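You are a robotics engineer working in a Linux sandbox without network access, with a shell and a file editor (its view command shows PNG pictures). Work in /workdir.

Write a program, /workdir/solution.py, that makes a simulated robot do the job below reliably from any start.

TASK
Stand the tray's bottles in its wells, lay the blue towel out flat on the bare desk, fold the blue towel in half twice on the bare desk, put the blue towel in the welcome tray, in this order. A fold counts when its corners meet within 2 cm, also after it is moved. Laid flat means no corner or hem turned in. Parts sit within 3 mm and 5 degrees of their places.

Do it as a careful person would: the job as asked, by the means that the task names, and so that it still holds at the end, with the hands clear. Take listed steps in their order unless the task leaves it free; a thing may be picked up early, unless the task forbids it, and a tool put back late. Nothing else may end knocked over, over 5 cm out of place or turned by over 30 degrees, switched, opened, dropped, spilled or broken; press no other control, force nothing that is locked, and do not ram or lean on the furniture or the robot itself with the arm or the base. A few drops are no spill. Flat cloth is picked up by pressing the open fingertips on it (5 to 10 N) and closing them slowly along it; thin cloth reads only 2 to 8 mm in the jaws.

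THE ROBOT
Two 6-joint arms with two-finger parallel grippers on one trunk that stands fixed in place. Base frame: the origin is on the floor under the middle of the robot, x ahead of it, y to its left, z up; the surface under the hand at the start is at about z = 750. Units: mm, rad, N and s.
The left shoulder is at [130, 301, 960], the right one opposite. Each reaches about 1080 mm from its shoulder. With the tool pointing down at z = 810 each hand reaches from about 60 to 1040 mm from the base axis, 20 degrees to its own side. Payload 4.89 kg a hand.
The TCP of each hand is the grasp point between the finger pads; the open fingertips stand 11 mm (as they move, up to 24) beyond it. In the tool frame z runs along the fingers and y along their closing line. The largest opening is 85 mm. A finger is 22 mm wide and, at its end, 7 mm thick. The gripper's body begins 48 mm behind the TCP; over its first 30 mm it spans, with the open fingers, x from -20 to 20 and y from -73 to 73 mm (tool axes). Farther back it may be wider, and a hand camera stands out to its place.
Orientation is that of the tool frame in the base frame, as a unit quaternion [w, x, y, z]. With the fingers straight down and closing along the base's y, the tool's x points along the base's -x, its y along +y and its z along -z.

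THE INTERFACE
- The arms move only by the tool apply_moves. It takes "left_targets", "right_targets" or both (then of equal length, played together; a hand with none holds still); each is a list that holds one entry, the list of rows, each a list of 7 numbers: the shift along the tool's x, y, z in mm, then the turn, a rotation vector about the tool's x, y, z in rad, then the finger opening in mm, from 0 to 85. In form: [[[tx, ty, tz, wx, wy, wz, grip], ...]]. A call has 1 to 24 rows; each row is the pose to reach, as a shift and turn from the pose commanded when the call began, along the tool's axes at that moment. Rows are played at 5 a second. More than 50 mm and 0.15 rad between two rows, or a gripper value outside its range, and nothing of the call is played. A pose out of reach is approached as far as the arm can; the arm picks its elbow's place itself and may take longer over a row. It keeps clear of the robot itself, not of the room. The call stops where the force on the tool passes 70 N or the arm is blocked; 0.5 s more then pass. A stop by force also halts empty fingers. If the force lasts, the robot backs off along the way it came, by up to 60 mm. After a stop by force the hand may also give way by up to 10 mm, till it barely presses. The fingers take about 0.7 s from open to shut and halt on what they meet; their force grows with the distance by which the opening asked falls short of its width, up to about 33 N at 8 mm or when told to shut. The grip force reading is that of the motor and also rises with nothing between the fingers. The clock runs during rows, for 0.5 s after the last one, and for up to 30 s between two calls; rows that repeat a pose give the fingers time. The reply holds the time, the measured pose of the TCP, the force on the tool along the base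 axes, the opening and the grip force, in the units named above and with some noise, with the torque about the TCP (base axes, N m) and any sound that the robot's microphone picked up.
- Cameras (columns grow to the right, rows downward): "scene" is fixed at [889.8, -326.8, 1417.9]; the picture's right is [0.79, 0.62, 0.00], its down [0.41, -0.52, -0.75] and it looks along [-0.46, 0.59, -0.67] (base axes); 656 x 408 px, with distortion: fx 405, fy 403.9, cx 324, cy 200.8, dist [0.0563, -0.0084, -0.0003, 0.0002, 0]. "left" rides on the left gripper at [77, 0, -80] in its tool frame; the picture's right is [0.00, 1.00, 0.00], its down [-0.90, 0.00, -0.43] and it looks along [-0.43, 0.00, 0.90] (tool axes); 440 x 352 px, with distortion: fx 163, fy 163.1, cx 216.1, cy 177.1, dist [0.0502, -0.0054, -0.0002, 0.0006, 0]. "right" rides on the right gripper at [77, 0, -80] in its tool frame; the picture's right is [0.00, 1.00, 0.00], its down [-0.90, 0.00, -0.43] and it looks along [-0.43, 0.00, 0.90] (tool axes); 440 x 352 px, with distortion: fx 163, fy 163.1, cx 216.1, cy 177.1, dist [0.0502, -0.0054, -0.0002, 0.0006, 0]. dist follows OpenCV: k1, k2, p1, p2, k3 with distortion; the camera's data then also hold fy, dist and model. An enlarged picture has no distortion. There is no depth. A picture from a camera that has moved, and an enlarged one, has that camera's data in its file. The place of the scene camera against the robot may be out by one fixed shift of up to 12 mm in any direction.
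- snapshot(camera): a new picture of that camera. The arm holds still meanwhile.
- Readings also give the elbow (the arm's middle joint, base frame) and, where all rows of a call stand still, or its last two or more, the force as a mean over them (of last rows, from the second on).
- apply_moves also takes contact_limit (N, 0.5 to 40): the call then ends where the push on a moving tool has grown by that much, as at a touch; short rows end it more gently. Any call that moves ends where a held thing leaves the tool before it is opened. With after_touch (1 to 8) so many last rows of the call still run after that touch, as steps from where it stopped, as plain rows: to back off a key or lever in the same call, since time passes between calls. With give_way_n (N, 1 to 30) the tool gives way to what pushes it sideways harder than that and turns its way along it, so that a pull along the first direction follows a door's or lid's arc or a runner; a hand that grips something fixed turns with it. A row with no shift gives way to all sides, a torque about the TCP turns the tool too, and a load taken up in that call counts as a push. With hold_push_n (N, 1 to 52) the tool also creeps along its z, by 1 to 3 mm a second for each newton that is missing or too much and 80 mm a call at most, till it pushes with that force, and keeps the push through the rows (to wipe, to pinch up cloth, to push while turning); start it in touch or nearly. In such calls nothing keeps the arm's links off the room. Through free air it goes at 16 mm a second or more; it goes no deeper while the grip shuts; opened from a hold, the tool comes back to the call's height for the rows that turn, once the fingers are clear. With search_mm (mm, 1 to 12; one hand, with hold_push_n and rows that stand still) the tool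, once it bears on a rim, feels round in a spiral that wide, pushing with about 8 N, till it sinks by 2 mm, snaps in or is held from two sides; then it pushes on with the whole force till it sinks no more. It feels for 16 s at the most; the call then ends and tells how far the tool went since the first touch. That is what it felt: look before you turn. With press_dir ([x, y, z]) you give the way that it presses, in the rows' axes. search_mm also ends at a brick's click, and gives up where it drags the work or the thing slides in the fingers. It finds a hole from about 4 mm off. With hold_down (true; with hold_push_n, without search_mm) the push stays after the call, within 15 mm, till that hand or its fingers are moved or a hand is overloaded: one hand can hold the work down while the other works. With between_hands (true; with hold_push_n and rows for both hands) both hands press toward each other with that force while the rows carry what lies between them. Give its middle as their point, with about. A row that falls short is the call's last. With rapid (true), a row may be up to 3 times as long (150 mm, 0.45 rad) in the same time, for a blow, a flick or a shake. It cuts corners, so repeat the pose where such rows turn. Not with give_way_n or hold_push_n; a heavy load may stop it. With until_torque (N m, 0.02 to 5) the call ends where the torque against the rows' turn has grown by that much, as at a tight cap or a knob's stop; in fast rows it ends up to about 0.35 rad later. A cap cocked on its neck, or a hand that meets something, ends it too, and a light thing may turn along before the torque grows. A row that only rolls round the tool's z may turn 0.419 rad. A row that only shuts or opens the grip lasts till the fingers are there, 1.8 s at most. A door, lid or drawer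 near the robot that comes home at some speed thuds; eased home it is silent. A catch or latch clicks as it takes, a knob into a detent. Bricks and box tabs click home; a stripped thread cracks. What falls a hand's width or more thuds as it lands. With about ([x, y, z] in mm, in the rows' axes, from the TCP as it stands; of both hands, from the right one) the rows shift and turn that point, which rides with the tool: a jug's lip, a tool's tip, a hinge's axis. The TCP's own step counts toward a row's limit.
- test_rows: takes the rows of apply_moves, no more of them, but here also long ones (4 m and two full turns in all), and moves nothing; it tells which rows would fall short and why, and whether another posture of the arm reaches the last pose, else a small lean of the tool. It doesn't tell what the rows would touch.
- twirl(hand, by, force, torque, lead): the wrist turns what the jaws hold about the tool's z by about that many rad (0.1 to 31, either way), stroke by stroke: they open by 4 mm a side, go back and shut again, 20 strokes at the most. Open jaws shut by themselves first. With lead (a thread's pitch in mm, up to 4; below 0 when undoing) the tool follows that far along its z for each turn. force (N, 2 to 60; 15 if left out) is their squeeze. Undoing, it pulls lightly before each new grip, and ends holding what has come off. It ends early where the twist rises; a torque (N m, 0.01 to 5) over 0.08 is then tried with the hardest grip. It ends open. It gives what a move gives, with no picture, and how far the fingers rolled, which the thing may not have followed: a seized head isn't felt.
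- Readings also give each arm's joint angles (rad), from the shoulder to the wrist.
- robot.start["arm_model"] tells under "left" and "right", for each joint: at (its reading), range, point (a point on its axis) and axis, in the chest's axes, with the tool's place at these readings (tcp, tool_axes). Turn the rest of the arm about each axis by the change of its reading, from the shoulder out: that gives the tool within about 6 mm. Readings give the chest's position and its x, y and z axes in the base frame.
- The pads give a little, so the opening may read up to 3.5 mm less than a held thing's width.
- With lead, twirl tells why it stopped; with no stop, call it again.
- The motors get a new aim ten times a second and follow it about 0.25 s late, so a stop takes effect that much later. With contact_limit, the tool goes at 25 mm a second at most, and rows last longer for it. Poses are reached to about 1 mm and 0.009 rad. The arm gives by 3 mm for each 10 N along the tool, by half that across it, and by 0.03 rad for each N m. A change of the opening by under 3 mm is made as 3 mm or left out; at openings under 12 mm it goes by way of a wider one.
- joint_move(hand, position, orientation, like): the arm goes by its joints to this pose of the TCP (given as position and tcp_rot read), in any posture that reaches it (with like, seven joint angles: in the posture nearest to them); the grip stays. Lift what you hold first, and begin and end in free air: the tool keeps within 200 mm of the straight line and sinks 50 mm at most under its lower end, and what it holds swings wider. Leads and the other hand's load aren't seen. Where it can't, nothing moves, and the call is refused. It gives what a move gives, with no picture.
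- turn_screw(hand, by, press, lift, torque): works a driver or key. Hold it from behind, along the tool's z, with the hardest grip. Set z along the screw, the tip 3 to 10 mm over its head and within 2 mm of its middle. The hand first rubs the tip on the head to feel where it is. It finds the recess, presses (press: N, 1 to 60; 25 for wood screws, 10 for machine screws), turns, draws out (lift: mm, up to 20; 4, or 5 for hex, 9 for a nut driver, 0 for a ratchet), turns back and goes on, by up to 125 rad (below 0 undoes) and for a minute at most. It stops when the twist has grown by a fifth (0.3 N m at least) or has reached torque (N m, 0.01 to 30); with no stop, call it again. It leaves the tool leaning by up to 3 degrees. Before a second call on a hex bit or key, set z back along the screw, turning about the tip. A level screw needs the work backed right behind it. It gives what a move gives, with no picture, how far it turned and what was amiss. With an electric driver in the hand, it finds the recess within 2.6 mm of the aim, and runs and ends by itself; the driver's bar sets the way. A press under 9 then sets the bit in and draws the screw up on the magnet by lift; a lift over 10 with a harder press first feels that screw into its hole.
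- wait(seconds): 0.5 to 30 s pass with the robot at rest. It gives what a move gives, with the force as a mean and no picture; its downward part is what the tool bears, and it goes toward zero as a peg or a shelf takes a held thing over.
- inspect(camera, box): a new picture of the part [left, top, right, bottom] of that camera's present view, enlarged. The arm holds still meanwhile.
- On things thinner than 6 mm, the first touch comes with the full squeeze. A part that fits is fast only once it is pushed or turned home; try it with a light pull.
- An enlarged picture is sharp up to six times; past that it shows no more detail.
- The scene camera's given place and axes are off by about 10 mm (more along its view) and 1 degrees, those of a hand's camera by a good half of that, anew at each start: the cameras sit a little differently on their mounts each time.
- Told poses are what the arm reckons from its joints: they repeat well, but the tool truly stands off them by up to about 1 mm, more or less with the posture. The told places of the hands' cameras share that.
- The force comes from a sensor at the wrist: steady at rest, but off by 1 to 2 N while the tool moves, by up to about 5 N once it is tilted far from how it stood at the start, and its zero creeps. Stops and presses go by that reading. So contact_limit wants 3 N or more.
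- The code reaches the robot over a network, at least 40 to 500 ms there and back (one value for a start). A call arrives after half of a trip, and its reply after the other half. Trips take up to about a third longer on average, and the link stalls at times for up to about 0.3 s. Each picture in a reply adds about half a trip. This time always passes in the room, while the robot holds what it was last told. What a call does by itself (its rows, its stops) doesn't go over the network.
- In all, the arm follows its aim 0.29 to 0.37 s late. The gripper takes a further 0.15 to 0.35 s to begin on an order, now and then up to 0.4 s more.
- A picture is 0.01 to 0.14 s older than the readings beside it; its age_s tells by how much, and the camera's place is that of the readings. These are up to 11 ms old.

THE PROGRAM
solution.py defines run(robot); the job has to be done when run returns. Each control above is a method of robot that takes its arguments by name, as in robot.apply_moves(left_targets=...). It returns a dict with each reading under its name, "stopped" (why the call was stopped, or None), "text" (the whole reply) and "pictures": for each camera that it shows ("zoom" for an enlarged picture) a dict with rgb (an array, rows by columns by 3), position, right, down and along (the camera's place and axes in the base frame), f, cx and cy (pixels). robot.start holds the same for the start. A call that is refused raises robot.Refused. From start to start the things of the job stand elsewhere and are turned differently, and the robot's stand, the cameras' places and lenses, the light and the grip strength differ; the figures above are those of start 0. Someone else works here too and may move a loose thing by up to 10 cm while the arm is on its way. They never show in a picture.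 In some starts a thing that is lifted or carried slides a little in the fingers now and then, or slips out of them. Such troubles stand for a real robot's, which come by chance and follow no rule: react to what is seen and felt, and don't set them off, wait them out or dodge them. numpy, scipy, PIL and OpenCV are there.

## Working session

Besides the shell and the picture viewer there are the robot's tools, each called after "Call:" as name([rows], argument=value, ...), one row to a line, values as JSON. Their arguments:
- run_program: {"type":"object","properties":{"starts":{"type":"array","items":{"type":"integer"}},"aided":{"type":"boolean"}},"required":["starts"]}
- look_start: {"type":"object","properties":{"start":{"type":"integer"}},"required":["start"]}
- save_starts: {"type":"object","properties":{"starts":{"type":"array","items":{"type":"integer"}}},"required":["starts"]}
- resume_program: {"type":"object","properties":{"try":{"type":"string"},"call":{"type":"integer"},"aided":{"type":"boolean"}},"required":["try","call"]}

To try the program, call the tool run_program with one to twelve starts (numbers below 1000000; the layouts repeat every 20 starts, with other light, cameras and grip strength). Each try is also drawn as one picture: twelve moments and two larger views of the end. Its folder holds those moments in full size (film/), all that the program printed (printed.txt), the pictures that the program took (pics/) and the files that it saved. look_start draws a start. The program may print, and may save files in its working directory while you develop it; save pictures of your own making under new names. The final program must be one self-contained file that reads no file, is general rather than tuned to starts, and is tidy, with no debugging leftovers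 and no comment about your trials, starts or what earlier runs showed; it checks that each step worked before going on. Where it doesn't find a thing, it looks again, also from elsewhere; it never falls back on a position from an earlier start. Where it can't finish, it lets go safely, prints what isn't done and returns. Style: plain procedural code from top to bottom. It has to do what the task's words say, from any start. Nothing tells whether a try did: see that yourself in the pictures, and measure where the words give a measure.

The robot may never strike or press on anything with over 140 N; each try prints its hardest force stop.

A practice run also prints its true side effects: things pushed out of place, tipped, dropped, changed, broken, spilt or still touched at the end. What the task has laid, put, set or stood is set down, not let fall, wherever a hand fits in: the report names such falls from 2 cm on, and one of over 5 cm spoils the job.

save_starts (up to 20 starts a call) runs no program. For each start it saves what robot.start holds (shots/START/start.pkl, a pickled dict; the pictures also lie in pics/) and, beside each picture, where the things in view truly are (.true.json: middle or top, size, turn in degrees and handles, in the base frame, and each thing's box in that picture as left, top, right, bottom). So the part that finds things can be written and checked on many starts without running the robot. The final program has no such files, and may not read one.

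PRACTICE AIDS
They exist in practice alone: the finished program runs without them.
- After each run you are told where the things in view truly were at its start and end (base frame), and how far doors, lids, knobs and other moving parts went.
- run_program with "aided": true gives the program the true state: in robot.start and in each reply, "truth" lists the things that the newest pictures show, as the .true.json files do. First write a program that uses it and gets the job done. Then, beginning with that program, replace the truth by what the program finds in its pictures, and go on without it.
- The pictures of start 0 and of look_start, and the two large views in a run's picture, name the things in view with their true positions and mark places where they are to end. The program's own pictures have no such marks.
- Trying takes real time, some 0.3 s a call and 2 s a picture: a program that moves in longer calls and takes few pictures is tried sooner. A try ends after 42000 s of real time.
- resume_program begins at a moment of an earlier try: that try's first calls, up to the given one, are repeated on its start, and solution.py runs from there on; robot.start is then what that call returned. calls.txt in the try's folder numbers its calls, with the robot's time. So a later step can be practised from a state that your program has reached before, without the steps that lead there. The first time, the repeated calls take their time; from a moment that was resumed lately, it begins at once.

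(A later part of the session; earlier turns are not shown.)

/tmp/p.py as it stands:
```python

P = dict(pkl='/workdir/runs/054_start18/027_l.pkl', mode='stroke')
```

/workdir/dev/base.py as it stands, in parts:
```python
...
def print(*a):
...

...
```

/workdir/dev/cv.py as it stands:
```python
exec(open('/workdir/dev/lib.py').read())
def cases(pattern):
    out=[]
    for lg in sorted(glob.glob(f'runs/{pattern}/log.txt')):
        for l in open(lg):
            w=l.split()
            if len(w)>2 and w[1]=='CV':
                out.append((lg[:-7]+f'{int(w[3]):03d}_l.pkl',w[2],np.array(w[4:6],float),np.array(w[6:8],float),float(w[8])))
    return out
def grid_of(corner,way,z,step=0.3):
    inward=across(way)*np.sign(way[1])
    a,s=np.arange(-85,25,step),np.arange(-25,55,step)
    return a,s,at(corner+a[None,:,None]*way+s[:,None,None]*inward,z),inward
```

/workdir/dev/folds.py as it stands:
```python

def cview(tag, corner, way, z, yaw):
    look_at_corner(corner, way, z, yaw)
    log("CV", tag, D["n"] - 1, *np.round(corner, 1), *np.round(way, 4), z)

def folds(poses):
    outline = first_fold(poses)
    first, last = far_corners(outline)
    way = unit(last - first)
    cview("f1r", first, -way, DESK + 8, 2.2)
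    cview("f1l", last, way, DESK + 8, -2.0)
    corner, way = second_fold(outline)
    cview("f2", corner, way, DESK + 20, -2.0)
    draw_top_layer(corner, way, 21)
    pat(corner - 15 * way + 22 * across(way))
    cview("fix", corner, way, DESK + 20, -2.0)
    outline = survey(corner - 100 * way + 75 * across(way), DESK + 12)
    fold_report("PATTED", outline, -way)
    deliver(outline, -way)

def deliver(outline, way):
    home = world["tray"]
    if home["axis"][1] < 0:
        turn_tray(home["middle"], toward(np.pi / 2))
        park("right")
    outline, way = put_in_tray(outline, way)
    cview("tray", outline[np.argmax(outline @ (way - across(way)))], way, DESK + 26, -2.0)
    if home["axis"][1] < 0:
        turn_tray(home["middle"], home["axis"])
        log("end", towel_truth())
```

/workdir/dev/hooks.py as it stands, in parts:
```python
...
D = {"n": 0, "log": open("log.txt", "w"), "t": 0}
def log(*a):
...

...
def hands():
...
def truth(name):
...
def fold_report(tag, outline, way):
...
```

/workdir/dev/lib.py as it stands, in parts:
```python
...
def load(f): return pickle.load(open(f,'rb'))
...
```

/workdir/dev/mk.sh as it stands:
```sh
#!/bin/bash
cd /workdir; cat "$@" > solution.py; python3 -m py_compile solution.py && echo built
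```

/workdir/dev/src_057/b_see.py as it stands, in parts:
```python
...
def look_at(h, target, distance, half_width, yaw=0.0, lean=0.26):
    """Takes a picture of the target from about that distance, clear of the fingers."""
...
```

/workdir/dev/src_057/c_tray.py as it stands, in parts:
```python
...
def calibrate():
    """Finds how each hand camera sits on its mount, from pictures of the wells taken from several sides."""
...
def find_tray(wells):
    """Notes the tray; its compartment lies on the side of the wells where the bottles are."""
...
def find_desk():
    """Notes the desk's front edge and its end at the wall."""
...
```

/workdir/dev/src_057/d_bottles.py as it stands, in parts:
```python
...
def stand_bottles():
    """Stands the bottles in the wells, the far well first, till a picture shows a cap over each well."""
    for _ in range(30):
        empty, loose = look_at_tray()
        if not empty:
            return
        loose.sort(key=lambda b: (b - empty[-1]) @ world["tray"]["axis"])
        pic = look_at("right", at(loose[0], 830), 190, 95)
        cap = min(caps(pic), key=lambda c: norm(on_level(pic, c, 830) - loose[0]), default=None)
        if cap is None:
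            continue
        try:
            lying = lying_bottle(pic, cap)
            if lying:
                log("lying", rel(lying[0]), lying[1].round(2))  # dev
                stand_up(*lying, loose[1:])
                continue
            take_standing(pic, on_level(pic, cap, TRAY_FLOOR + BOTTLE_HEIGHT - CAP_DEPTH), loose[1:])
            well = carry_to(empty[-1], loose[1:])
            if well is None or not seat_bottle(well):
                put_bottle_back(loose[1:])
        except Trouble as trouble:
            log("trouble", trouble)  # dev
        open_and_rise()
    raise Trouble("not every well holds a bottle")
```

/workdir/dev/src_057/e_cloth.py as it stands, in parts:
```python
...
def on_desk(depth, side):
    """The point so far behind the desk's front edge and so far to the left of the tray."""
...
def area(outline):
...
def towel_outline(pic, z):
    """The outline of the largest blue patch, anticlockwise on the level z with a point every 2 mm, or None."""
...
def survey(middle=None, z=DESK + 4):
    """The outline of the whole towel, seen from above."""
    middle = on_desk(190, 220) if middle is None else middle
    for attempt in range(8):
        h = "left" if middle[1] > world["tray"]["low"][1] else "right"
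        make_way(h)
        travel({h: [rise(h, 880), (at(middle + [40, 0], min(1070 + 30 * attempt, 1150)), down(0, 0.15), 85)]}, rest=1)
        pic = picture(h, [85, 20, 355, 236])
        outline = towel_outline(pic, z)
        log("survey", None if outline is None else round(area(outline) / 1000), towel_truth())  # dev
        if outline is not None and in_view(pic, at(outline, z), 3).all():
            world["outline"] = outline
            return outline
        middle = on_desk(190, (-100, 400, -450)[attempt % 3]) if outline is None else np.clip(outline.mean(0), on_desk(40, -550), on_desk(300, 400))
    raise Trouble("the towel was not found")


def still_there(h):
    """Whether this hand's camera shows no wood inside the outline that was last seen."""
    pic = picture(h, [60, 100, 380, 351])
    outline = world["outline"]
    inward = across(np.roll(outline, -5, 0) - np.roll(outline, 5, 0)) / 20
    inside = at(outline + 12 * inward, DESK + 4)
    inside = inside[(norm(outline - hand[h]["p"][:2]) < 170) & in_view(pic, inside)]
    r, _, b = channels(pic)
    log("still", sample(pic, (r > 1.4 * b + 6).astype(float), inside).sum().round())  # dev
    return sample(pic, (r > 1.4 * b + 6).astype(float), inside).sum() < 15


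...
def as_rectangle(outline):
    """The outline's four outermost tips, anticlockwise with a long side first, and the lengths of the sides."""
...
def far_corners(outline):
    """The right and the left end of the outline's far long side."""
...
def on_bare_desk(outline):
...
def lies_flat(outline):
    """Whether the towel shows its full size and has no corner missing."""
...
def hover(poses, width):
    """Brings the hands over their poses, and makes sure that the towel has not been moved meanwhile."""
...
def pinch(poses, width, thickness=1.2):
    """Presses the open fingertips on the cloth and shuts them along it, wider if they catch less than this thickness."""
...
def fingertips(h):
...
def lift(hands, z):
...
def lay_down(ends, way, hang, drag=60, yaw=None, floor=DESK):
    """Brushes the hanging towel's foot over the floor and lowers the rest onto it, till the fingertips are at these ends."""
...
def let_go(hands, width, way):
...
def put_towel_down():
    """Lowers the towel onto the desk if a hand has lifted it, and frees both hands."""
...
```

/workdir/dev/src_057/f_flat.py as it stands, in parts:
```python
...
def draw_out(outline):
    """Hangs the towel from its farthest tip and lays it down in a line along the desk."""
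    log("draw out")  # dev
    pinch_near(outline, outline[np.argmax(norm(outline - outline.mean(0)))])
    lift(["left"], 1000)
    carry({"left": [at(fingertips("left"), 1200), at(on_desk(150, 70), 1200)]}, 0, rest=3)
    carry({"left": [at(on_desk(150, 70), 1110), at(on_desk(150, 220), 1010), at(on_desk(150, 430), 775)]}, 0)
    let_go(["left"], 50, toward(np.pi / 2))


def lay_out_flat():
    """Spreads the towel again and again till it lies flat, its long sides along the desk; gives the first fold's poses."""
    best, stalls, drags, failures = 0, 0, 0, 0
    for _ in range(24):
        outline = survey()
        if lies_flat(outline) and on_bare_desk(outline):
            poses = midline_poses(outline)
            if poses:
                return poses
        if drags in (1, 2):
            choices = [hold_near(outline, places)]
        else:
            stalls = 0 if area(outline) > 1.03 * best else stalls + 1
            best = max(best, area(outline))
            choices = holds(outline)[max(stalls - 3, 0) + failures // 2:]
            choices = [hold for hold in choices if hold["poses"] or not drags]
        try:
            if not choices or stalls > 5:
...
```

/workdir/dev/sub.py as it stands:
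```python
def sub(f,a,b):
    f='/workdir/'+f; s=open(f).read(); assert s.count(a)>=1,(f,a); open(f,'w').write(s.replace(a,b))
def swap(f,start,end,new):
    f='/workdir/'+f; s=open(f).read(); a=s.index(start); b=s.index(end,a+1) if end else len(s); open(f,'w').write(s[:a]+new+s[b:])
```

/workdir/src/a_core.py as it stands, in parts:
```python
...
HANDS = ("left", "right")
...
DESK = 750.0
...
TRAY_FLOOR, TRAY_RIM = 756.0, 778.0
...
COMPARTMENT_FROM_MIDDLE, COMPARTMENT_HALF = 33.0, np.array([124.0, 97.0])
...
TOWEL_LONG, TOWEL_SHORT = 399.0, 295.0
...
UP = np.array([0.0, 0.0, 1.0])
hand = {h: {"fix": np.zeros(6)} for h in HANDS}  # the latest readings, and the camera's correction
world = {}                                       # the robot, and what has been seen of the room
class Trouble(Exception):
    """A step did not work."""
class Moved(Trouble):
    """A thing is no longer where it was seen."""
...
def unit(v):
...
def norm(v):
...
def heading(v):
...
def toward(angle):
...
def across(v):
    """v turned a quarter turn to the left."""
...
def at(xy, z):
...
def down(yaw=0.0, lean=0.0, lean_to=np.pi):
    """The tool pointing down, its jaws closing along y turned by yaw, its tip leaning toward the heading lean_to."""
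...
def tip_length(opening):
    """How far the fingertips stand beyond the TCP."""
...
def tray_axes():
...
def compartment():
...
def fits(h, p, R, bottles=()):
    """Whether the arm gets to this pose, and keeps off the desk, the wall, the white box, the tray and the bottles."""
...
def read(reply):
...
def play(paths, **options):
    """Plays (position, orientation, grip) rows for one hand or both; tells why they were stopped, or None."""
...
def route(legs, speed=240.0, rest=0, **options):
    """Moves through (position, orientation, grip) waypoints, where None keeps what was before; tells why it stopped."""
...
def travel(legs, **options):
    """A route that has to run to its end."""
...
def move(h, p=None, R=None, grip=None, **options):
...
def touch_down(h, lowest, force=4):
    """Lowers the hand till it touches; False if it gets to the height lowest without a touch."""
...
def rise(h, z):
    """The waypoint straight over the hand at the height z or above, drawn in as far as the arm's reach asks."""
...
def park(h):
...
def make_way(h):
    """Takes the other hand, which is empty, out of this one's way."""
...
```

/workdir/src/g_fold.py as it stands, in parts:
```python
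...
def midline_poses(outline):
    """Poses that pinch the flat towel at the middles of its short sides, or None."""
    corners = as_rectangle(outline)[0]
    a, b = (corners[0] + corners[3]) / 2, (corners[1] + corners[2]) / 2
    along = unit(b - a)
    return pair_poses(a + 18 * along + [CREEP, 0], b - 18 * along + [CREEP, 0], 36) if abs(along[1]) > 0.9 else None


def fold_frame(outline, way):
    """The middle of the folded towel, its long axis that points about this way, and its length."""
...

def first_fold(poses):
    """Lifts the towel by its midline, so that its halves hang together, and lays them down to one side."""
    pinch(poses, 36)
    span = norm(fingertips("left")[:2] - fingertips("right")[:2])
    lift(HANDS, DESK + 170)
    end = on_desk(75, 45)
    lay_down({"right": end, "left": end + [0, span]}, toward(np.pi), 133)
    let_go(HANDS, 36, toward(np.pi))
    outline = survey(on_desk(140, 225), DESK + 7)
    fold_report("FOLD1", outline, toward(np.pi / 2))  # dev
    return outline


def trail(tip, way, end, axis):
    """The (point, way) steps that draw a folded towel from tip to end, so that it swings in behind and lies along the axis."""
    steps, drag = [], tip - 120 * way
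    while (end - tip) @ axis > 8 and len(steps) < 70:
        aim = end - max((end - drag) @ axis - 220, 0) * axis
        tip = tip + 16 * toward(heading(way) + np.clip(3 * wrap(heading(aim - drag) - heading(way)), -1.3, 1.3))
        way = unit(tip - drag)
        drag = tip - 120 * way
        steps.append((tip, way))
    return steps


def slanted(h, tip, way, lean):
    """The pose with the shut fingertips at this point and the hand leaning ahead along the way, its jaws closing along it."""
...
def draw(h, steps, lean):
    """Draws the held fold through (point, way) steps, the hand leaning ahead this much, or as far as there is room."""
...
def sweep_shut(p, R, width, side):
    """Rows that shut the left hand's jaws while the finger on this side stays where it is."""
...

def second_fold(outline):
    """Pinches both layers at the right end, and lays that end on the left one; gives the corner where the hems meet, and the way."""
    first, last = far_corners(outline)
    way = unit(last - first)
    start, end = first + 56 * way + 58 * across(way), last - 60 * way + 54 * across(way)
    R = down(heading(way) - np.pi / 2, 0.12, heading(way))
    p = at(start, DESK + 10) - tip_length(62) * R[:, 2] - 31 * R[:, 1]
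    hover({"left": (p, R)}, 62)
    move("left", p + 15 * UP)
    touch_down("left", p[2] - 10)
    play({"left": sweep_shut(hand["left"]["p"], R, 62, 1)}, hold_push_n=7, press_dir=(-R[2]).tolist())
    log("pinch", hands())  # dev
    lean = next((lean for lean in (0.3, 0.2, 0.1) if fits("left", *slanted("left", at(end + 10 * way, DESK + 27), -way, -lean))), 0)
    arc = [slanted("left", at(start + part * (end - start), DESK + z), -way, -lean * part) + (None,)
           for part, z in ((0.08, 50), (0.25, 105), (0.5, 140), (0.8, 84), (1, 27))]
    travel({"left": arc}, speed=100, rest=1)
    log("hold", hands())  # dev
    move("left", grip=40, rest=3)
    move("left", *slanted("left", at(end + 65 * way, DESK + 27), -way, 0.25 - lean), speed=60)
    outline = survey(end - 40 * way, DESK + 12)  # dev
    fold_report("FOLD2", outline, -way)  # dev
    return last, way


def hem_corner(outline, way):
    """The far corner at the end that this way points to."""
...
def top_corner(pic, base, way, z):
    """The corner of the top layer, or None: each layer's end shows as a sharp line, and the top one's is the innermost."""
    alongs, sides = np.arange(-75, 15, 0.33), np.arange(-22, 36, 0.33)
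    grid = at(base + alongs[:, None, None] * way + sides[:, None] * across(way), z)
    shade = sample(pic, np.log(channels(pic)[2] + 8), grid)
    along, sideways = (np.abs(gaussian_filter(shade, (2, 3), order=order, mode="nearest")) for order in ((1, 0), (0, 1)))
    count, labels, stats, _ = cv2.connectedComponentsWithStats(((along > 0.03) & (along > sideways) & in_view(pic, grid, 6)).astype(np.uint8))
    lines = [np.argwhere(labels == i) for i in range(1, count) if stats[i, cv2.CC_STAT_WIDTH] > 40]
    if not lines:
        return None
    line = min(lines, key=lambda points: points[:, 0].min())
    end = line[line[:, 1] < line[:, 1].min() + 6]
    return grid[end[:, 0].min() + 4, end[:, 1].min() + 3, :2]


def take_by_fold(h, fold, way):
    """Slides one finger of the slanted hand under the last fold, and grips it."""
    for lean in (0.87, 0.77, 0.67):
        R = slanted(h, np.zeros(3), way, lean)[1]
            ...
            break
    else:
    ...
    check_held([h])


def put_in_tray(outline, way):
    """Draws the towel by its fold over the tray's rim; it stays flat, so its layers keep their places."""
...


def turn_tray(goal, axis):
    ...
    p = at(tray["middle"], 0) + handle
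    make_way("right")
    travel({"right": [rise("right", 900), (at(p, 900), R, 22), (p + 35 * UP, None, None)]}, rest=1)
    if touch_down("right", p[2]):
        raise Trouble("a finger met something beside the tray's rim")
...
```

```bash
cd /workdir && cat > /tmp/e.py <<'E'
exec(open('/workdir/dev/sub.py').read())
g='src/g_fold.py'
swap(g,'def first_fold','def trail','''def check_size(outline, long, short, leeway, trouble):
    """Raises this trouble unless the outline fills a rectangle of about this size."""
    sides = sorted(cv2.minAreaRect(outline.astype(np.float32))[1], reverse=True)
    log("size", np.round(sides), round(area(outline) / long / short, 2))  # dev
    if np.abs(np.subtract(sides, (long, short))).max() > leeway or area(outline) < 0.88 * long * short:
        raise Trouble(trouble)


def first_fold():
    """Lifts the towel by its midline, so that its halves hang together, and lays them down to one side."""
    poses = midline_poses(survey())
    if not poses:
        raise Trouble("the towel no longer lies flat")
    pinch(poses, 36)
    span = norm(fingertips("left")[:2] - fingertips("right")[:2])
    lift(HANDS, DESK + 170)
    end = on_desk(75, 45)
    lay_down({"right": end, "left": end + [0, span]}, toward(np.pi), 133)
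    let_go(HANDS, 36, toward(np.pi))


''')
sub(g,'''    """Poses that pinch the flat towel at the middles of its short sides, or None."""
''','''    """Poses that pinch the towel at the middles of its short sides; None unless it lies flat along the bare desk."""
    if not (lies_flat(outline) and on_bare_desk(outline)):
        return None
''')
sub('src/f_flat.py','''        if lies_flat(outline) and on_bare_desk(outline):
            poses = midline_poses(outline)
            if poses:
                return poses
''','''        if midline_poses(outline):
            return
''')
sub('src/f_flat.py',"along the desk; gives the first fold's poses.","along the desk.")
sub('src/f_flat.py',"range(24)","range(36)")
sub(g,'''def second_fold(outline):
    """Pinches both layers at the right end, and lays that end on the left one; gives the corner where the hems meet, and the way."""
''','''def second_fold():
    """Pinches both layers at the right end, and lays that end on the left one."""
    outline = survey(on_desk(140, 225), DESK + 7)
    dev_strip(outline)  # dev
    check_size(outline, TOWEL_LONG, TOWEL_SHORT / 2, 14, "the first fold is askew")
''')
sub(g,'last - 60 * way','last - 64 * way')
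sub(g,'''    log("pinch", hands())  # dev
    lean = next(''','''    log("pinch", hands())  # dev
    if hand["left"]["opening"] < 6:
        raise Trouble("the jaws did not catch both layers")
    lean = next(''')
sub(g,'''    outline = survey(end - 40 * way, DESK + 12)  # dev
    fold_report("FOLD2", outline, -way)  # dev
    return last, way
''','')
sub(g,'def take_by_fold','''def stroke(corner, way, shift, floor):
    """Rests both open fingers lightly on the top layer, near this corner of it, and slides it over the others."""
    p = at(corner - 25 * way + 62 * across(way), floor + 26)
    R = down(heading(way) - np.pi)
    if not fits("left", p + at(shift, 0), R):
        R = down(heading(way))
    hover({"left": (p, R)}, 85)
    move("left", p + 25 * UP)
    touch_down("left", floor + 10, 3)
    log("touch", hands(), D["last"]["left_force"])  # dev
    move("left", hand["left"]["p"] + 2 * UP, rest=2)
    move("left", hand["left"]["p"] + at(shift, 0), speed=40, rest=2)


def bring_corners_together(outline, floor):
    """Strokes the top layer up to the corner of the others: it runs round the outside of the fold, and so lags behind."""
    way = fold_frame(outline, toward(np.pi / 2))[1]
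    corner = hem_corner(outline, way)
    for _ in range(9):
        pic = look_at("left", at(corner - 20 * way + 15 * across(way), floor + 20), 190, 62, -2.0, -0.28)
        log("CV", "desk" if floor == DESK else "tray", D["n"] - 1, *np.round(corner, 1), *np.round(way, 4), floor + 20)  # dev
        seen = towel_outline(pic, floor + 4)
        base = None if seen is None else hem_corner(seen, way)
        if base is None or norm(base - corner) > 20:
            raise Moved("the towel is no longer where it was")
        top = top_corner(pic, base, way, floor + 24)
        top = base - 60 * way if top is None else top
        shift = base + 4 * across(way) - top
        dev_stack(base, top, way, floor)  # dev
        if norm(shift) < 7:
            return
        stroke(top, way, shift * min(1, 25 / norm(shift)), floor)
    raise Trouble("the towel's corners do not meet")


def folded_on_desk():
    outline = survey(on_desk(140, 320), DESK + 12)
    fold_report("FOLD2", outline, toward(-np.pi / 2))  # dev
    check_size(outline, TOWEL_LONG / 2, TOWEL_SHORT / 2, 18, "the second fold is askew")
    return outline


def even_out_on_desk():
    bring_corners_together(folded_on_desk(), DESK)


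def take_by_fold''')
swap(g,'def put_in_tray',None,'''def put_in_tray():
    """Draws the towel by its fold over the tray's rim, and high over the bottles if they stand in its way."""
    axis = world["tray"]["axis"]
    inward = -axis * np.sign(axis[1])
    heights = ([0, 15, 55, 290, 400], [41, 65, 135, 135, 40]) if inward @ axis > 0 else ([0, 30, 290, 330], [41, 55, 55, 28])
    middle, way, length = fold_frame(folded_on_desk(), inward)
    take_by_fold("left", middle + length / 2 * way, way)
    end = compartment() + 72 * inward
    steps = trail(fingertips("left")[:2], way, end, inward)[:-1] + [(end, inward)]
    draw("left", [(at(tip, DESK + np.interp((end - tip) @ inward, *heights)), way) for tip, way in steps], 0.87)
    move("left", grip=28, rest=3)
    along = hand["left"]["R"][:, 2]
    move("left", *slanted("left", fingertips("left") - 60 * along, inward, min(np.arccos(-along[2]), 0.55)), speed=80)
    travel({"left": [rise("left", 950)]})


def folded_in_tray():
    outline = survey(compartment(), TRAY_FLOOR + 12)
    fold_report("TRAY", outline, toward(-np.pi / 2))  # dev
    log("in tray", ((as_rectangle(outline)[0] - compartment()) @ tray_axes()).round().tolist())  # dev
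    check_size(outline, TOWEL_LONG / 2, TOWEL_SHORT / 2, 30, "the towel has come unfolded")
    if np.any(np.abs((outline - compartment()) @ tray_axes()) > COMPARTMENT_HALF + 6):
        raise Trouble("the towel lies on the tray's rim")
    return outline


def even_out_in_tray():
    bring_corners_together(folded_in_tray(), TRAY_FLOOR)
    folded_in_tray()
''')
sub('src/e_cloth.py','''            world["outline"] = outline
''','''            world.update(outline=outline, level=z)
''')
sub('src/e_cloth.py','''at(outline + 12 * inward, DESK + 4)''','''at(outline + 12 * inward, world["level"])''')
open('/workdir/src/h_run.py','w').write('''

# ---------------------------------------------------------------- the job

def look_around():
    park("left")
    find_tray(calibrate())
    park("right")
    find_desk()


def run(robot):
    world["robot"] = robot
    read(robot.start)
    for h in HANDS:
        hand[h]["grip"] = 85
    tasks = ["stand the bottles in the wells", "lay the towel out flat", "fold the towel twice", "put the towel in the tray"]
    steps = [(0, look_around), (0, stand_bottles), (1, lay_out_flat), (2, first_fold), (2, second_fold), (2, even_out_on_desk),
             (3, stand_bottles), (3, put_in_tray), (3, stand_bottles), (3, even_out_in_tray)]
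    done, troubles = 0, 0
    done = dev_begin(robot)  # dev
    while done < len(steps) and troubles < 8:
        try:
            log("===", steps[done][1].__name__, D["n"] - 1)  # dev
            steps[done][1]()
            done += 1
        except Trouble as trouble:
            print("Setback:", trouble)
            log("SETBACK", trouble, hands())  # dev
            put_towel_down()
            troubles += 1
            troubles += D.get("impatience", 0) * (not isinstance(trouble, Moved))  # dev
            done = done if isinstance(trouble, Moved) else min(done, 2)
    route({h: [rise(h, 1000)] for h in HANDS})
    print("Done." if done == len(steps) else "Not done: " + ", ".join(tasks[steps[done][0]:]))
''')
sub('src/d_bottles.py','''    for _ in range(30):
        empty, loose''','''    make_way("right")
    for _ in range(30):
        empty, loose''')
open('/workdir/dev/folds.py','w').write('''
def cview(tag, corner, way, z, yaw):
    look_at("left", at(corner - 15 * way - [15, 0], z), 190, 55, yaw, -0.28)
    log("CV", tag, D["n"] - 1, *np.round(corner, 1), *np.round(way, 4), z)

def dev_strip(outline):
    fold_report("FOLD1", outline, toward(np.pi / 2))
    if P.get("f1"):
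        first, last = far_corners(outline)
        way = unit(last - first)
        cview("f1r", first, -way, DESK + 8, 2.2)
        cview("f1l", last, way, DESK + 8, -2.0)

def dev_stack(base, top, way, floor):
    A = np.c_[way, across(way)]
    out = ""
    if truth("blue towel"):
        c = np.array(truth("blue towel")[0]["own_corners"]); c = c[np.argsort(c[:, 2])]
        out = f"true {((c[:, :2] - base) @ A).round().astype(int).tolist()} z {(c[:, 2] - floor).round().astype(int).tolist()} XY {norm(c[:, None, :2] - c[:, :2]).max():.0f} 3D {norm(c[:, None] - c).max():.0f}"
    log("STACK", ((top - base) @ A).round().astype(int).tolist(), out)

def dev_begin(robot):
    D["impatience"] = P.get("impatience", 0)
    if not P.get("pkl"):
        return 0
    p = np.array(robot.start["left_position"]); q = np.array(robot.start["right_position"])
    def d(f):
        hd = pickle.load(open(f, "rb"))[2]
        return norm(hd["left"]["p"] - p) + norm(hd["right"]["p"] - q)
    pic, tr, hd, w = pickle.load(open(min(["/workdir/runs/" + f for f in P["pkl"].split()], key=d), "rb"))
    world.update(w)
    for h in HANDS:
        hand[h]["grip"] = 85 if hand[h]["opening"] > 20 else 0
        hand[h]["fix"] = hd[h]["fix"]
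    return P["step"]
''')
open('/workdir/dev/b.sh','w').write('''#!/bin/bash
# dev/b.sh "params" [extra files]
cd /workdir; echo -e "\\nP = dict($1)" > /tmp/p.py; shift
dev/mk.sh src/*.py dev/hooks.py dev/folds.py /tmp/p.py "$@"
''')
E
python3 /tmp/e.py; chmod +x dev/b.sh; tail -5 runs/053_start18/calls.txt | cut -c1-150; ls runs/053_start18/*.pkl; dev/b.sh "pkl='053_start18/049_l.pkl', step=5, impatience=9"
```

```text
343 738.1 s apply_moves
344 741.5 s apply_moves
345 743.5 s apply_moves
346 744.8 s apply_moves
347 746.2 s wait
runs/053_start18/002_l.pkl
runs/053_start18/004_l.pkl
runs/053_start18/019_l.pkl
runs/053_start18/021_l.pkl
runs/053_start18/024_l.pkl
runs/053_start18/026_l.pkl
runs/053_start18/034_l.pkl
runs/053_start18/036_l.pkl
runs/053_start18/046_l.pkl
runs/053_start18/048_l.pkl
runs/053_start18/050_l.pkl
built
```

```bash
cd /workdir && dev/b.sh "pkl='053_start18/048_l.pkl', step=5, impatience=9"
```

```text
built
```

Call:
resume_program(try="053_start18", call=335, aided=true)

```text
start 18: the program ran to its end; ended at 886 s after 96 calls; force stops 0; side effects: none; picture: runs/058_start18/film.png
truly, at the start (base frame, mm): welcome tray middle [558.0, -6.0, 764.0], turned 93.0 degrees; mouthwash bottle middle [583.0, -110.0, 798.0], turned 93.0 degrees; mouthwash bottle middle [534.0, -40.0, 798.0], turned 93.0 degrees; mouthwash bottle middle [571.0, 34.0, 798.0], turned 93.0 degrees; blue towel middle [585.0, 377.0, 771.0], its own corners [[588.0, 424.0, 753.0], [656.0, 312.0, 753.0], [591.0, 261.0, 754.0], [476.0, 460.0, 753.0]], 28% lying open; bare desk top [615.0, 194.0, 750.0], turned -90.0 degrees; welcome tray top [559.0, -39.0, 756.0], turned 93.0 degrees
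truly, at the end (base frame, mm): welcome tray middle [557.0, -7.0, 764.0], turned 93.0 degrees; mouthwash bottle middle [485.0, 121.0, 798.0], turned 104.0 degrees; mouthwash bottle middle [549.0, 125.0, 798.0], turned 106.0 degrees; mouthwash bottle middle [613.0, 129.0, 798.0], turned 83.0 degrees; blue towel middle [491.0, 632.0, 763.0], its own corners [[544.0, 734.0, 753.0], [563.0, 716.0, 774.0], [562.0, 728.0, 767.0], [559.0, 731.0, 753.0]], 26% lying open; bare desk top [615.0, 194.0, 750.0], turned -90.0 degrees; welcome tray top [559.0, -40.0, 756.0], turned 93.0 degrees
Setback: the towel is no longer where it was
Setback: the towel is no longer where it was
Setback: the towel is no longer where it was
Setback: the towel is no longer where it was
Setback: stopped in row 3 (left hand): the arm was blocked; the commanded pose is now the measured one
Not done: lay the towel out flat, fold the towel twice, put the towel in the tray
```

```bash
cd /workdir; cut -c1-230 runs/058*/log.txt; python3 dev/tc.py '058*'
```

```text
721 === even_out_on_desk 0
722 survey 29 open 0.26 top 790 [[198,416,753],[213,400,773],[214,410,768],[212,413,753]] SPREAD 30
722 FOLD2 call 2 len 196 widths [150, 151, 151] sides [187, 140, 190, 142] area 0.244 along [-6, -3, 0, 10] across [-11, 3, 5, 4] XY 22 3D 30 z [3, 3, 18, 23]
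722 size [196. 152.] 0.98
727 CV desk 4 606.6 616.5 0.0175 0.9998 770.0
727 STACK [-12, -2] true [[4, 14], [1, 0], [-2, -2], [-12, -1]] z [3, 3, 18, 23] XY 22 3D 30
730 still 0.0
734 touch l[150,376,776]o=85.0 r[7,-808,1058]o=85.0 [-0.7, 0.0, 3.8]
739 CV desk 12 606.6 616.5 0.0175 0.9998 770.0
739 STACK [-14, -2] true [[5, 15], [2, 0], [-2, -2], [-12, -2]] z [3, 3, 19, 25] XY 24 3D 33
742 still 0.0
746 touch l[146,385,777]o=85.0 r[7,-808,1058]o=85.0 [-0.3, 0.0, 2.9]
752 CV desk 20 606.6 616.5 0.0175 0.9998 770.0
752 SETBACK the towel is no longer where it was l[198,391,876]o=85.0 r[7,-808,1058]o=85.0
756 === even_out_on_desk 22
760 survey 29 open 0.26 top 789 [[187,441,753],[204,424,775],[204,435,769],[201,438,753]] SPREAD 33
760 FOLD2 call 24 len 198 widths [150, 150, 152] sides [188, 140, 193, 144] area 0.246 along [-6, -4, -1, 10] across [-12, 2, 5, 5] XY 24 3D 33 z [3, 3, 19, 25]
760 size [198. 152.] 0.99
765 CV desk 26 596.3 642.4 0.0097 1.0 770.0
765 STACK [-15, -2] true [[4, 15], [1, 1], [-2, -2], [-13, -2]] z [3, 3, 19, 25] XY 24 3D 33
768 still 0.0
772 touch l[141,399,777]o=85.0 r[7,-808,1058]o=50.4 [0.1, 0.6, 3.1]
778 CV desk 34 596.3 642.4 0.0097 1.0 770.0
778 STACK [-15, -2] true [[4, 15], [1, 0], [-2, -2], [-13, -3]] z [3, 3, 18, 25] XY 25 3D 33
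780 still 0.0
785 touch l[135,412,777]o=85.0 r[7,-808,1058]o=50.4 [0.1, 0.7, 2.5]
790 CV desk 42 596.3 642.4 0.0097 1.0 770.0
790 SETBACK the towel is no longer where it was l[189,417,877]o=85.0 r[7,-808,1058]o=50.4
794 === even_out_on_desk 44
799 survey 29 open 0.26 top 789 [[175,470,753],[193,452,775],[193,464,768],[190,467,753]] SPREAD 34
799 FOLD2 call 46 len 197 widths [150, 150, 151] sides [188, 140, 193, 144] area 0.246 along [-7, -4, -1, 11] across [-13, 2, 5, 5] XY 25 3D 34 z [3, 3, 18, 25]
799 size [198. 152.] 0.98
804 CV desk 48 584.6 671.0 0.0017 1.0 770.0
804 STACK [-15, -2] true [[4, 16], [1, 1], [-2, -2], [-14, -2]] z [3, 3, 18, 25] XY 25 3D 34
806 still 0.0
810 touch l[131,426,777]o=85.0 r[7,-808,1058]o=50.4 [0.3, 0.5, 2.7]
816 CV desk 56 584.6 671.0 0.0017 1.0 770.0
816 STACK [-15, -3] true [[5, 15], [1, 0], [-2, -3], [-14, -4]] z [3, 3, 18, 24] XY 27 3D 34
818 still 0.0
823 touch l[125,440,776]o=85.0 r[7,-808,1058]o=50.4 [0.0, 0.2, 3.5]
828 CV desk 64 584.6 671.0 0.0017 1.0 770.0
828 SETBACK the towel is no longer where it was l[178,446,877]o=85.0 r[7,-808,1058]o=50.4
833 === even_out_on_desk 66
837 survey 29 open 0.26 top 789 [[162,499,753],[181,481,775],[180,492,768],[177,495,753]] SPREAD 34
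837 FOLD2 call 68 len 197 widths [151, 149, 151] sides [188, 140, 193, 145] area 0.245 along [-7, -3, 0, 11] across [-13, 2, 5, 6] XY 26 3D 34 z [3, 3, 18, 25]
837 size [198. 152.] 0.98
842 CV desk 70 571.5 699.1 -0.006 1.0 770.0
842 STACK [-14, -2] true [[6, 16], [1, 1], [-2, -2], [-13, -3]] z [3, 3, 18, 25] XY 26 3D 34
844 still 0.0
848 touch l[118,455,776]o=85.0 r[7,-808,1058]o=50.4 [-0.2, 0.2, 2.5]
854 CV desk 78 571.5 699.1 -0.006 1.0 770.0
854 STACK [-15, -3] true [[5, 15], [1, 0], [-2, -3], [-13, -4]] z [3, 3, 17, 24] XY 26 3D 34
856 still 0.0
860 touch l[113,468,777]o=85.0 r[7,-808,1058]o=50.4 [0.3, 0.4, 3.0]
866 CV desk 86 571.5 699.1 -0.006 1.0 770.0
866 SETBACK the towel is no longer where it was l[164,473,876]o=85.0 r[7,-808,1058]o=50.4
870 === even_out_on_desk 88
875 survey 29 open 0.26 top 789 [[151,527,753],[170,509,774],[169,521,767],[166,524,753]] SPREAD 34
875 FOLD2 call 90 len 196 widths [151, 149, 151] sides [193, 139, 193, 140] area 0.245 along [-7, -4, -1, 11] across [-13, 2, 5, 6] XY 26 3D 34 z [3, 3, 17, 24]
875 size [199. 152.] 0.98
880 CV desk 92 559.4 728.3 -0.0173 0.9998 770.0
880 STACK [-15, -2] true [[5, 16], [2, 1], [-1, -2], [-13, -3]] z [3, 3, 17, 24] XY 26 3D 34
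881 STOP stopped in row 3 (left hand): the arm was blocked; the commanded pose is now the measured one l[150,499,884]o=85.0 r[7,-808,1058]o=50.4
881 SETBACK stopped in row 3 (left hand): the arm was blocked; the commanded pose is now the measured one l[150,499,884]o=85.0 r[7,-808,1058]o=50.4
886 STOP stopped in row 2 (left hand): the arm was blocked; the commanded pose is now the measured one l[150,498,946]o=50.4 r[7,-808,1058]o=50.4
runs/058_start18/004_l.pkl desk [[4, 14], [1, 0], [-2, -2], [-12, -1]] [3.0, 3.0, 18.0, 23.0] [-12.  -2.]
runs/058_start18/012_l.pkl desk [[5, 15], [2, 0], [-2, -2], [-12, -2]] [3.0, 3.0, 19.0, 25.0] [-14.  -2.]
runs/058_start18/020_l.pkl desk [[4, 15], [1, 1], [-2, -2], [-13, -3]] [3.0, 3.0, 19.0, 25.0] [-14.  -2.]
runs/058_start18/026_l.pkl desk [[4, 15], [1, 1], [-2, -2], [-13, -2]] [3.0, 3.0, 19.0, 25.0] [-15.  -2.]
runs/058_start18/034_l.pkl desk [[4, 15], [1, 0], [-2, -2], [-13, -3]] [3.0, 3.0, 18.0, 25.0] [-15.  -2.]
runs/058_start18/042_l.pkl desk [[5, 15], [2, 0], [-1, -3], [-13, -3]] [3.0, 3.0, 18.0, 25.0] [-15.  -3.]
runs/058_start18/048_l.pkl desk [[4, 16], [1, 1], [-2, -2], [-14, -2]] [3.0, 3.0, 18.0, 25.0] [-15.  -2.]
runs/058_start18/056_l.pkl desk [[5, 15], [1, 0], [-2, -3], [-14, -4]] [3.0, 3.0, 18.0, 24.0] [-15.  -3.]
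runs/058_start18/064_l.pkl desk [[5, 16], [1, 1], [-2, -2], [-13, -3]] [3.0, 3.0, 18.0, 25.0] [-15.  -3.]
runs/058_start18/070_l.pkl desk [[6, 16], [1, 1], [-2, -2], [-13, -3]] [3.0, 3.0, 18.0, 25.0] [-14.  -2.]
runs/058_start18/078_l.pkl desk [[5, 15], [1, 0], [-2, -3], [-13, -4]] [3.0, 3.0, 17.0, 24.0] [-15.  -3.]
runs/058_start18/086_l.pkl desk [[5, 15], [2, 0], [-1, -3], [-13, -4]] [3.0, 3.0, 17.0, 24.0] [-15.  -3.]
runs/058_start18/092_l.pkl desk [[5, 16], [2, 1], [-1, -2], [-13, -3]] [3.0, 3.0, 17.0, 24.0] [-15.  -2.]
```

```bash
cd /workdir && cat > dev/r_j.py <<'E'

def jog(base, way, amount):
    rows = []
    for opening in np.linspace(P["w"], P["w"] - amount, int(amount // 3.5) + 1):
        R = down(heading(way) - np.pi / 2, np.arcsin(P["dz"] / opening), heading(-way))
        rows.append((at(base + 4 * way + P["side"] * across(way), DESK + 3) - R @ [0, opening / 2, tip_length(opening)], R, opening))
    p, R, _ = rows[0]
    log("fits", fits("left", p, R), fits("left", *rows[-1][:2]))
    hover({"left": (p + at(6 * way, 0), R)}, P["w"])
    move("left", p + at(6 * way, 25))
    travel({"left": [(p + at(6 * way, 0), None, None), (p, None, None)]}, speed=40, rest=2)
    log("down", hands(), D["last"]["left_force"])
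    play({"left": rows + rows[-1:] * 2})
    log("shut", hands(), D["last"]["left_force"])

def draw_top_layer(top, way, shift):
    R = down(heading(way) - np.pi / 2)
    p = at(top - 10 * way + 40 * across(way), DESK + 17.5 + tip_length(40))
    travel({"left": [rise("left", 860), (p + 70 * UP, R, 40), (p + 20 * UP, None, None)]})
    move("left", p, speed=40)
    play({"left": [(p + (tip_length(opening) - tip_length(40)) * UP, R, opening) for p, R, opening in sweep_shut(p, R, 40, -1)]})
    log("top layer", hands(), D["last"]["left_force"])  # dev
    p = hand["left"]["p"]
    travel({"left": [(p + at(part * shift, z), None, None) for part, z in ((0, 25), (1, 25), (1, 4))]}, speed=60)
    move("left", grip=40, rest=3)
    move("left", hand["left"]["p"] + at(20 * way, 15), speed=80)

def run(robot):
    world["robot"] = robot
    read(robot.start)
    dev_begin(robot)
    outline = folded_on_desk(); floor = DESK
    way = fold_frame(outline, toward(np.pi / 2))[1]
    base = hem_corner(outline, way)
    for mode in P["modes"] + " ":
        pic = look_at("left", at(base - 20 * way + 15 * across(way), floor + 20), 190, 62, -2.0, -0.28)
        log("CV", "desk", D["n"] - 1, *np.round(base, 1), *np.round(way, 4), floor + 20)
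        base = hem_corner(towel_outline(pic, floor + 4), way)
        top = top_corner(pic, base, way, floor + 24)
        dev_stack(base, top, way, floor)
        shift = base + 4 * across(way) - top
        if norm(shift) < 6: break
        if mode == "j":
            jog(base, way, shift @ way + 8)
        if mode == "d":
            draw_top_layer(top, way, shift)
E
dev/b.sh "pkl='053_start18/036_l.pkl', step=5, modes='jjd', w=75, dz=14, side=40" dev/r_j.py
```

```text
built
```

Call:
resume_program(try="053_start18", call=323, aided=true)

```text
start 18: the program ran to its end; ended at 753 s after 26 calls; force stops 0; side effects: none; picture: runs/059_start18/film.png
truly, at the start (base frame, mm): welcome tray middle [558.0, -6.0, 764.0], turned 93.0 degrees; mouthwash bottle middle [583.0, -110.0, 798.0], turned 93.0 degrees; mouthwash bottle middle [534.0, -40.0, 798.0], turned 93.0 degrees; mouthwash bottle middle [571.0, 34.0, 798.0], turned 93.0 degrees; blue towel middle [585.0, 377.0, 771.0], its own corners [[588.0, 424.0, 753.0], [656.0, 312.0, 753.0], [591.0, 261.0, 754.0], [476.0, 460.0, 753.0]], 28% lying open; bare desk top [615.0, 194.0, 750.0], turned -90.0 degrees; welcome tray top [559.0, -39.0, 756.0], turned 93.0 degrees
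truly, at the end (base frame, mm): welcome tray middle [557.0, -7.0, 764.0], turned 93.0 degrees; mouthwash bottle middle [485.0, 121.0, 798.0], turned 104.0 degrees; mouthwash bottle middle [549.0, 125.0, 798.0], turned 106.0 degrees; mouthwash bottle middle [613.0, 129.0, 798.0], turned 83.0 degrees; blue towel middle [538.0, 573.0, 763.0], its own corners [[584.0, 677.0, 753.0], [593.0, 670.0, 777.0], [597.0, 673.0, 769.0], [597.0, 675.0, 755.0]], 26% lying open; bare desk top [615.0, 194.0, 750.0], turned -90.0 degrees; welcome tray top [559.0, -40.0, 756.0], turned 93.0 degrees
```

```bash
cd /workdir; grep -v "still\|survey" runs/059*/log.txt | cut -c1-200; python3 dev/tc.py '059*' >/dev/null
```

```text
694 FOLD2 call 2 len 203 widths [150, 150, 151] sides [190, 143, 198, 138] area 0.251 along [-9, -6, -3, 18] across [-12, 2, 4, 5] XY 31 3D 39 z [3, 3, 19, 26]
694 size [204. 151.] 1.0
699 CV desk 4 604.8 619.9 0.0161 0.9999 770.0
699 STACK [-26, -2] true [[4, 15], [1, 1], [-2, -1], [-23, -2]] z [3, 3, 19, 26] XY 31 3D 39
699 fits True True
708 down l[170,385,775]o=75.2 r[7,-808,1058]o=85.0 [0.8, 1.3, 1.5]
711 shut l[170,407,781]o=39.2 r[7,-808,1058]o=85.0 [0.3, -0.8, 0.3]
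716 CV desk 11 603.7 621.1 0.0161 0.9999 770.0
716 STACK [-20, -2] true [[8, 14], [5, 1], [3, -1], [-17, -2]] z [3, 4, 19, 26] XY 30 3D 38
716 fits True True
724 down l[167,411,775]o=75.2 r[7,-808,1058]o=85.0 [0.3, 1.1, 0.7]
727 shut l[166,429,781]o=45.8 r[7,-808,1058]o=85.0 [0.5, -0.2, 0.3]
732 CV desk 18 599.8 647.9 0.0161 0.9999 770.0
732 STACK [-22, -3] true [[5, 14], [3, 1], [1, 0], [-20, -3]] z [3, 4, 19, 26] XY 30 3D 38
742 top layer l[165,419,792]o=2.8 r[7,-808,1058]o=85.0 [0.4, 0.9, 3.4]
753 CV desk 26 596.9 673.9 0.0161 0.9999 770.0
753 STACK [-6, 5] true [[4, 14], [2, 1], [0, 1], [-3, 5]] z [3, 5, 19, 27] XY 14 3D 27
```

```bash
cd /workdir && cat > /tmp/e.py <<'E'
exec(open('/workdir/dev/sub.py').read())
g='src/g_fold.py'
swap(g,'def stroke','def folded_on_desk','''def draw_top_layer(corner, way, shift):
    """Pinches the top layer's end beside this corner of it, shifts it, and pats it down."""
    R = down(heading(way) - np.pi / 2)
    p = at(corner - 10 * way + 40 * across(way), DESK + 17.5 + tip_length(40))
    hover({"left": (p, R)}, 40)
    move("left", p, speed=60)
    play({"left": [(q + (tip_length(opening) - tip_length(40)) * UP, R, opening) for q, _, opening in sweep_shut(p, R, 40, -1)]})
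    log("top layer", hands(), D["last"]["left_force"])  # dev
    p = hand["left"]["p"]
    travel({"left": [(p + at(part * shift, z), None, None) for part, z in ((0, 25), (1, 25), (1, 4))]}, speed=60)
    move("left", grip=40, rest=3)
    pat = corner + shift - 14 * way + 18 * across(way)
    travel({"left": [(p + at(shift + 20 * way, 20), None, None), (at(pat, 840), None, None), (at(pat, 815), None, 0)]}, speed=80, rest=3)
    touch_down("left", DESK + 20, 12)


def stroke_top_layer(corner, way, shift):
    """Rests both open fingers lightly on the top layer, and slides it over the others, which the tray's wall holds back."""
    p = at(corner - 25 * way + 62 * across(way), TRAY_FLOOR + 26)
    R = down(heading(way) - np.pi)
    if not fits("left", p + at(shift, 0), R):
        R = down(heading(way))
    hover({"left": (p, R)}, 85)
    move("left", p + 25 * UP)
    touch_down("left", TRAY_FLOOR + 10, 3)
    log("touch", hands(), D["last"]["left_force"])  # dev
    move("left", hand["left"]["p"] + 2 * UP, rest=2)
    move("left", hand["left"]["p"] + at(shift, 0), speed=40, rest=2)


def bring_corners_together(outline, floor, shift_top_layer):
    """Brings the top layer up to the corner of the others: it runs round the outside of the fold, and so lags behind."""
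    way = fold_frame(outline, toward(np.pi / 2))[1]
    corner = hem_corner(outline, way)
    for _ in range(9):
        pic = look_at("left", at(corner - 20 * way + 15 * across(way), floor + 20), 190, 62, -2.0, -0.28)
        log("CV", "desk" if floor == DESK else "tray", D["n"] - 1, *np.round(corner, 1), *np.round(way, 4), floor + 20)  # dev
        seen = towel_outline(pic, floor + 4)
        if seen is None or norm(hem_corner(seen, way) - corner) > 32:
            raise Moved("the towel is no longer where it was")
        corner = hem_corner(seen, way)
        world["outline"] = outline + corner - hem_corner(outline, way)
        top = top_corner(pic, corner, way, floor + 24)
        shift = corner + 4 * across(way) - top
        dev_stack(corner, top, way, floor)  # dev
        if norm(shift) < 7.5:
            return
        shift_top_layer(top, way, shift * min(1, 25 / norm(shift)))
    raise Trouble("the towel's corners do not meet")


''')
sub(g,'folded_on_desk(), DESK)','folded_on_desk(), DESK, draw_top_layer)')
sub(g,'folded_in_tray(), TRAY_FLOOR)','folded_in_tray(), TRAY_FLOOR, stroke_top_layer)')
sub(g,'''    if not lines:
        return None
''','''    if not lines:
        raise Trouble("the end of the top layer was not seen")
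''')
sub(g,'The corner of the top layer, or None:','The corner of the top layer:')
E
python3 /tmp/e.py; dev/b.sh "pkl='053_start18/036_l.pkl', step=5, impatience=9"
```

```text
built
```

Call:
resume_program(try="053_start18", call=323, aided=true)

```text
start 18: the program ran to its end; ended at 894 s after 83 calls; force stops 0; side effects: none; picture: runs/060_start18/film.png
truly, at the start (base frame, mm): welcome tray middle [558.0, -6.0, 764.0], turned 93.0 degrees; mouthwash bottle middle [583.0, -110.0, 798.0], turned 93.0 degrees; mouthwash bottle middle [534.0, -40.0, 798.0], turned 93.0 degrees; mouthwash bottle middle [571.0, 34.0, 798.0], turned 93.0 degrees; blue towel middle [585.0, 377.0, 771.0], its own corners [[588.0, 424.0, 753.0], [656.0, 312.0, 753.0], [591.0, 261.0, 754.0], [476.0, 460.0, 753.0]], 28% lying open; bare desk top [615.0, 194.0, 750.0], turned -90.0 degrees; welcome tray top [559.0, -39.0, 756.0], turned 93.0 degrees
truly, at the end (base frame, mm): welcome tray middle [557.0, -7.0, 764.0], turned 93.0 degrees; mouthwash bottle middle [485.0, 121.0, 798.0], turned 104.0 degrees; mouthwash bottle middle [550.0, 126.0, 798.0], turned 104.0 degrees; mouthwash bottle middle [613.0, 129.0, 798.0], turned 84.0 degrees; blue towel middle [559.0, -17.0, 769.0], its own corners [[618.0, 75.0, 759.0], [617.0, 79.0, 781.0], [618.0, 87.0, 776.0], [624.0, 88.0, 762.0]], 26% lying open; bare desk top [615.0, 194.0, 750.0], turned -90.0 degrees; welcome tray top [559.0, -40.0, 756.0], turned 93.0 degrees; white box middle [812.0, -50.0, 825.0], turned -93.0 degrees
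Done.
```

```bash
cd /workdir; grep -v "still\|survey" runs/060*/log.txt | cut -c1-200; python3 dev/tc.py '060*' >/dev/null
```

```text
689 === even_out_on_desk 0
694 FOLD2 call 2 len 203 widths [150, 150, 151] sides [187, 140, 198, 140] area 0.251 along [-9, -6, -3, 18] across [-12, 2, 4, 5] XY 31 3D 39 z [3, 3, 19, 26]
694 size [204. 152.] 1.0
699 CV desk 4 605.5 619.0 0.0138 0.9999 770.0
699 STACK [-26, -2] true [[4, 15], [1, 1], [-2, -1], [-23, -2]] z [3, 3, 19, 26] XY 31 3D 39
715 top layer l[171,361,792]o=4.9 r[7,-808,1058]o=85.0 [0.4, 2.2, 2.8]
730 CV desk 14 603.6 621.1 0.0138 0.9999 770.0
730 STACK [-6, 3] true [[4, 14], [1, 1], [-2, -2], [-6, 3]] z [3, 4, 19, 24] XY 17 3D 26
730 === stand_bottles 14
739 tray [155,-83] loose  empty 0 wellerr [-1.8  0.4] | z798 t0 w2 | z798 t0 w1 | z798 t0 w1
739 === put_in_tray 17
745 FOLD2 call 20 len 196 widths [149, 150, 151] sides [189, 141, 186, 141] area 0.242 along [-5, -2, 1, 5] across [-10, 3, 6, 1] XY 17 3D 26 z [3, 4, 19, 24]
745 size [195. 151.] 0.97
757 fold gripped l[139,225,788]o=7.7 r[4,-807,1061]o=85.0 open 0.25 top 793 [[197,414,753],[210,396,773],[213,408,769],[211,411,754]] SPREAD 30
757 leans [0.87, 0.87, 0.87, 0.87, 0.8, 0.87, 0.87, 0.87, 0.87, 0.87, 0.87, 0.85]
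772 === stand_bottles 32
780 tray [155,-82] loose  empty 0 wellerr [-1.5 -0.8] | z798 t0 w2 | z798 t0 w0 | z798 t0 w1
780 === even_out_in_tray 35
790 TRAY call 38 len 218 widths [146, 146, 145] sides [202, 132, 218, 146] area 0.264 along [-13, -22, 6, 30] across [-6, 3, 0, 3] XY 52 3D 55 z [9, 13, 23, 29]
790 in tray [[-114.0, -74.0], [88.0, -66.0], [98.0, 65.0], [-120.0, 72.0]]
790 size [220. 149.] 1.06
795 CV tray 40 622.0 81.7 -0.0689 0.9976 776.0
795 STACK [-48, 0] true [[-6, 8], [4, -1], [-24, 2], [-48, -1]] z [3, 7, 17, 23] XY 52 3D 55
807 touch l[175,-202,783]o=85.0 r[6,-806,1058]o=85.0 [-0.3, 1.0, 2.5]
818 CV tray 50 625.7 81.2 -0.0689 0.9976 776.0
818 STACK [-23, 7] true [[-6, 8], [7, 0], [-7, 5], [-22, 6]] z [3, 7, 19, 24] XY 29 3D 34
830 touch l[166,-177,783]o=85.0 r[5,-806,1058]o=85.0 [0.2, 0.9, 3.1]
842 CV tray 60 625.2 81.1 -0.0689 0.9976 776.0
842 STACK [-14, 5] true [[-6, 8], [6, 0], [-4, 3], [-12, 3]] z [3, 6, 19, 25] XY 18 3D 26
854 touch l[168,-168,783]o=85.0 r[6,-806,1058]o=85.0 [-0.9, 0.7, 3.3]
865 CV tray 70 625.1 81.8 -0.0689 0.9976 776.0
865 STACK [-3, -4] true [[-2, -1], [10, -9], [10, -4], [0, -6]] z [3, 6, 21, 26] XY 15 3D 24
877 touch l[167,-160,783]o=85.0 r[5,-806,1058]o=85.0 [0.1, 1.3, 3.1]
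888 CV tray 80 617.0 77.0 -0.0689 0.9976 776.0
888 STACK [-2, -1] true [[-4, -3], [8, -10], [8, -4], [0, -2]] z [3, 6, 20, 25] XY 14 3D 22
893 TRAY call 82 len 200 widths [147, 146, 153] sides [189, 145, 189, 146] area 0.245 along [7, -5, -5, 3] across [-2, 5, -1, -3] XY 14 3D 22 z [9, 12, 26, 31]
893 in tray [[-119.0, -77.0], [70.0, -66.0], [63.0, 79.0], [-126.0, 69.0]]
893 size [201. 153.] 0.98
```

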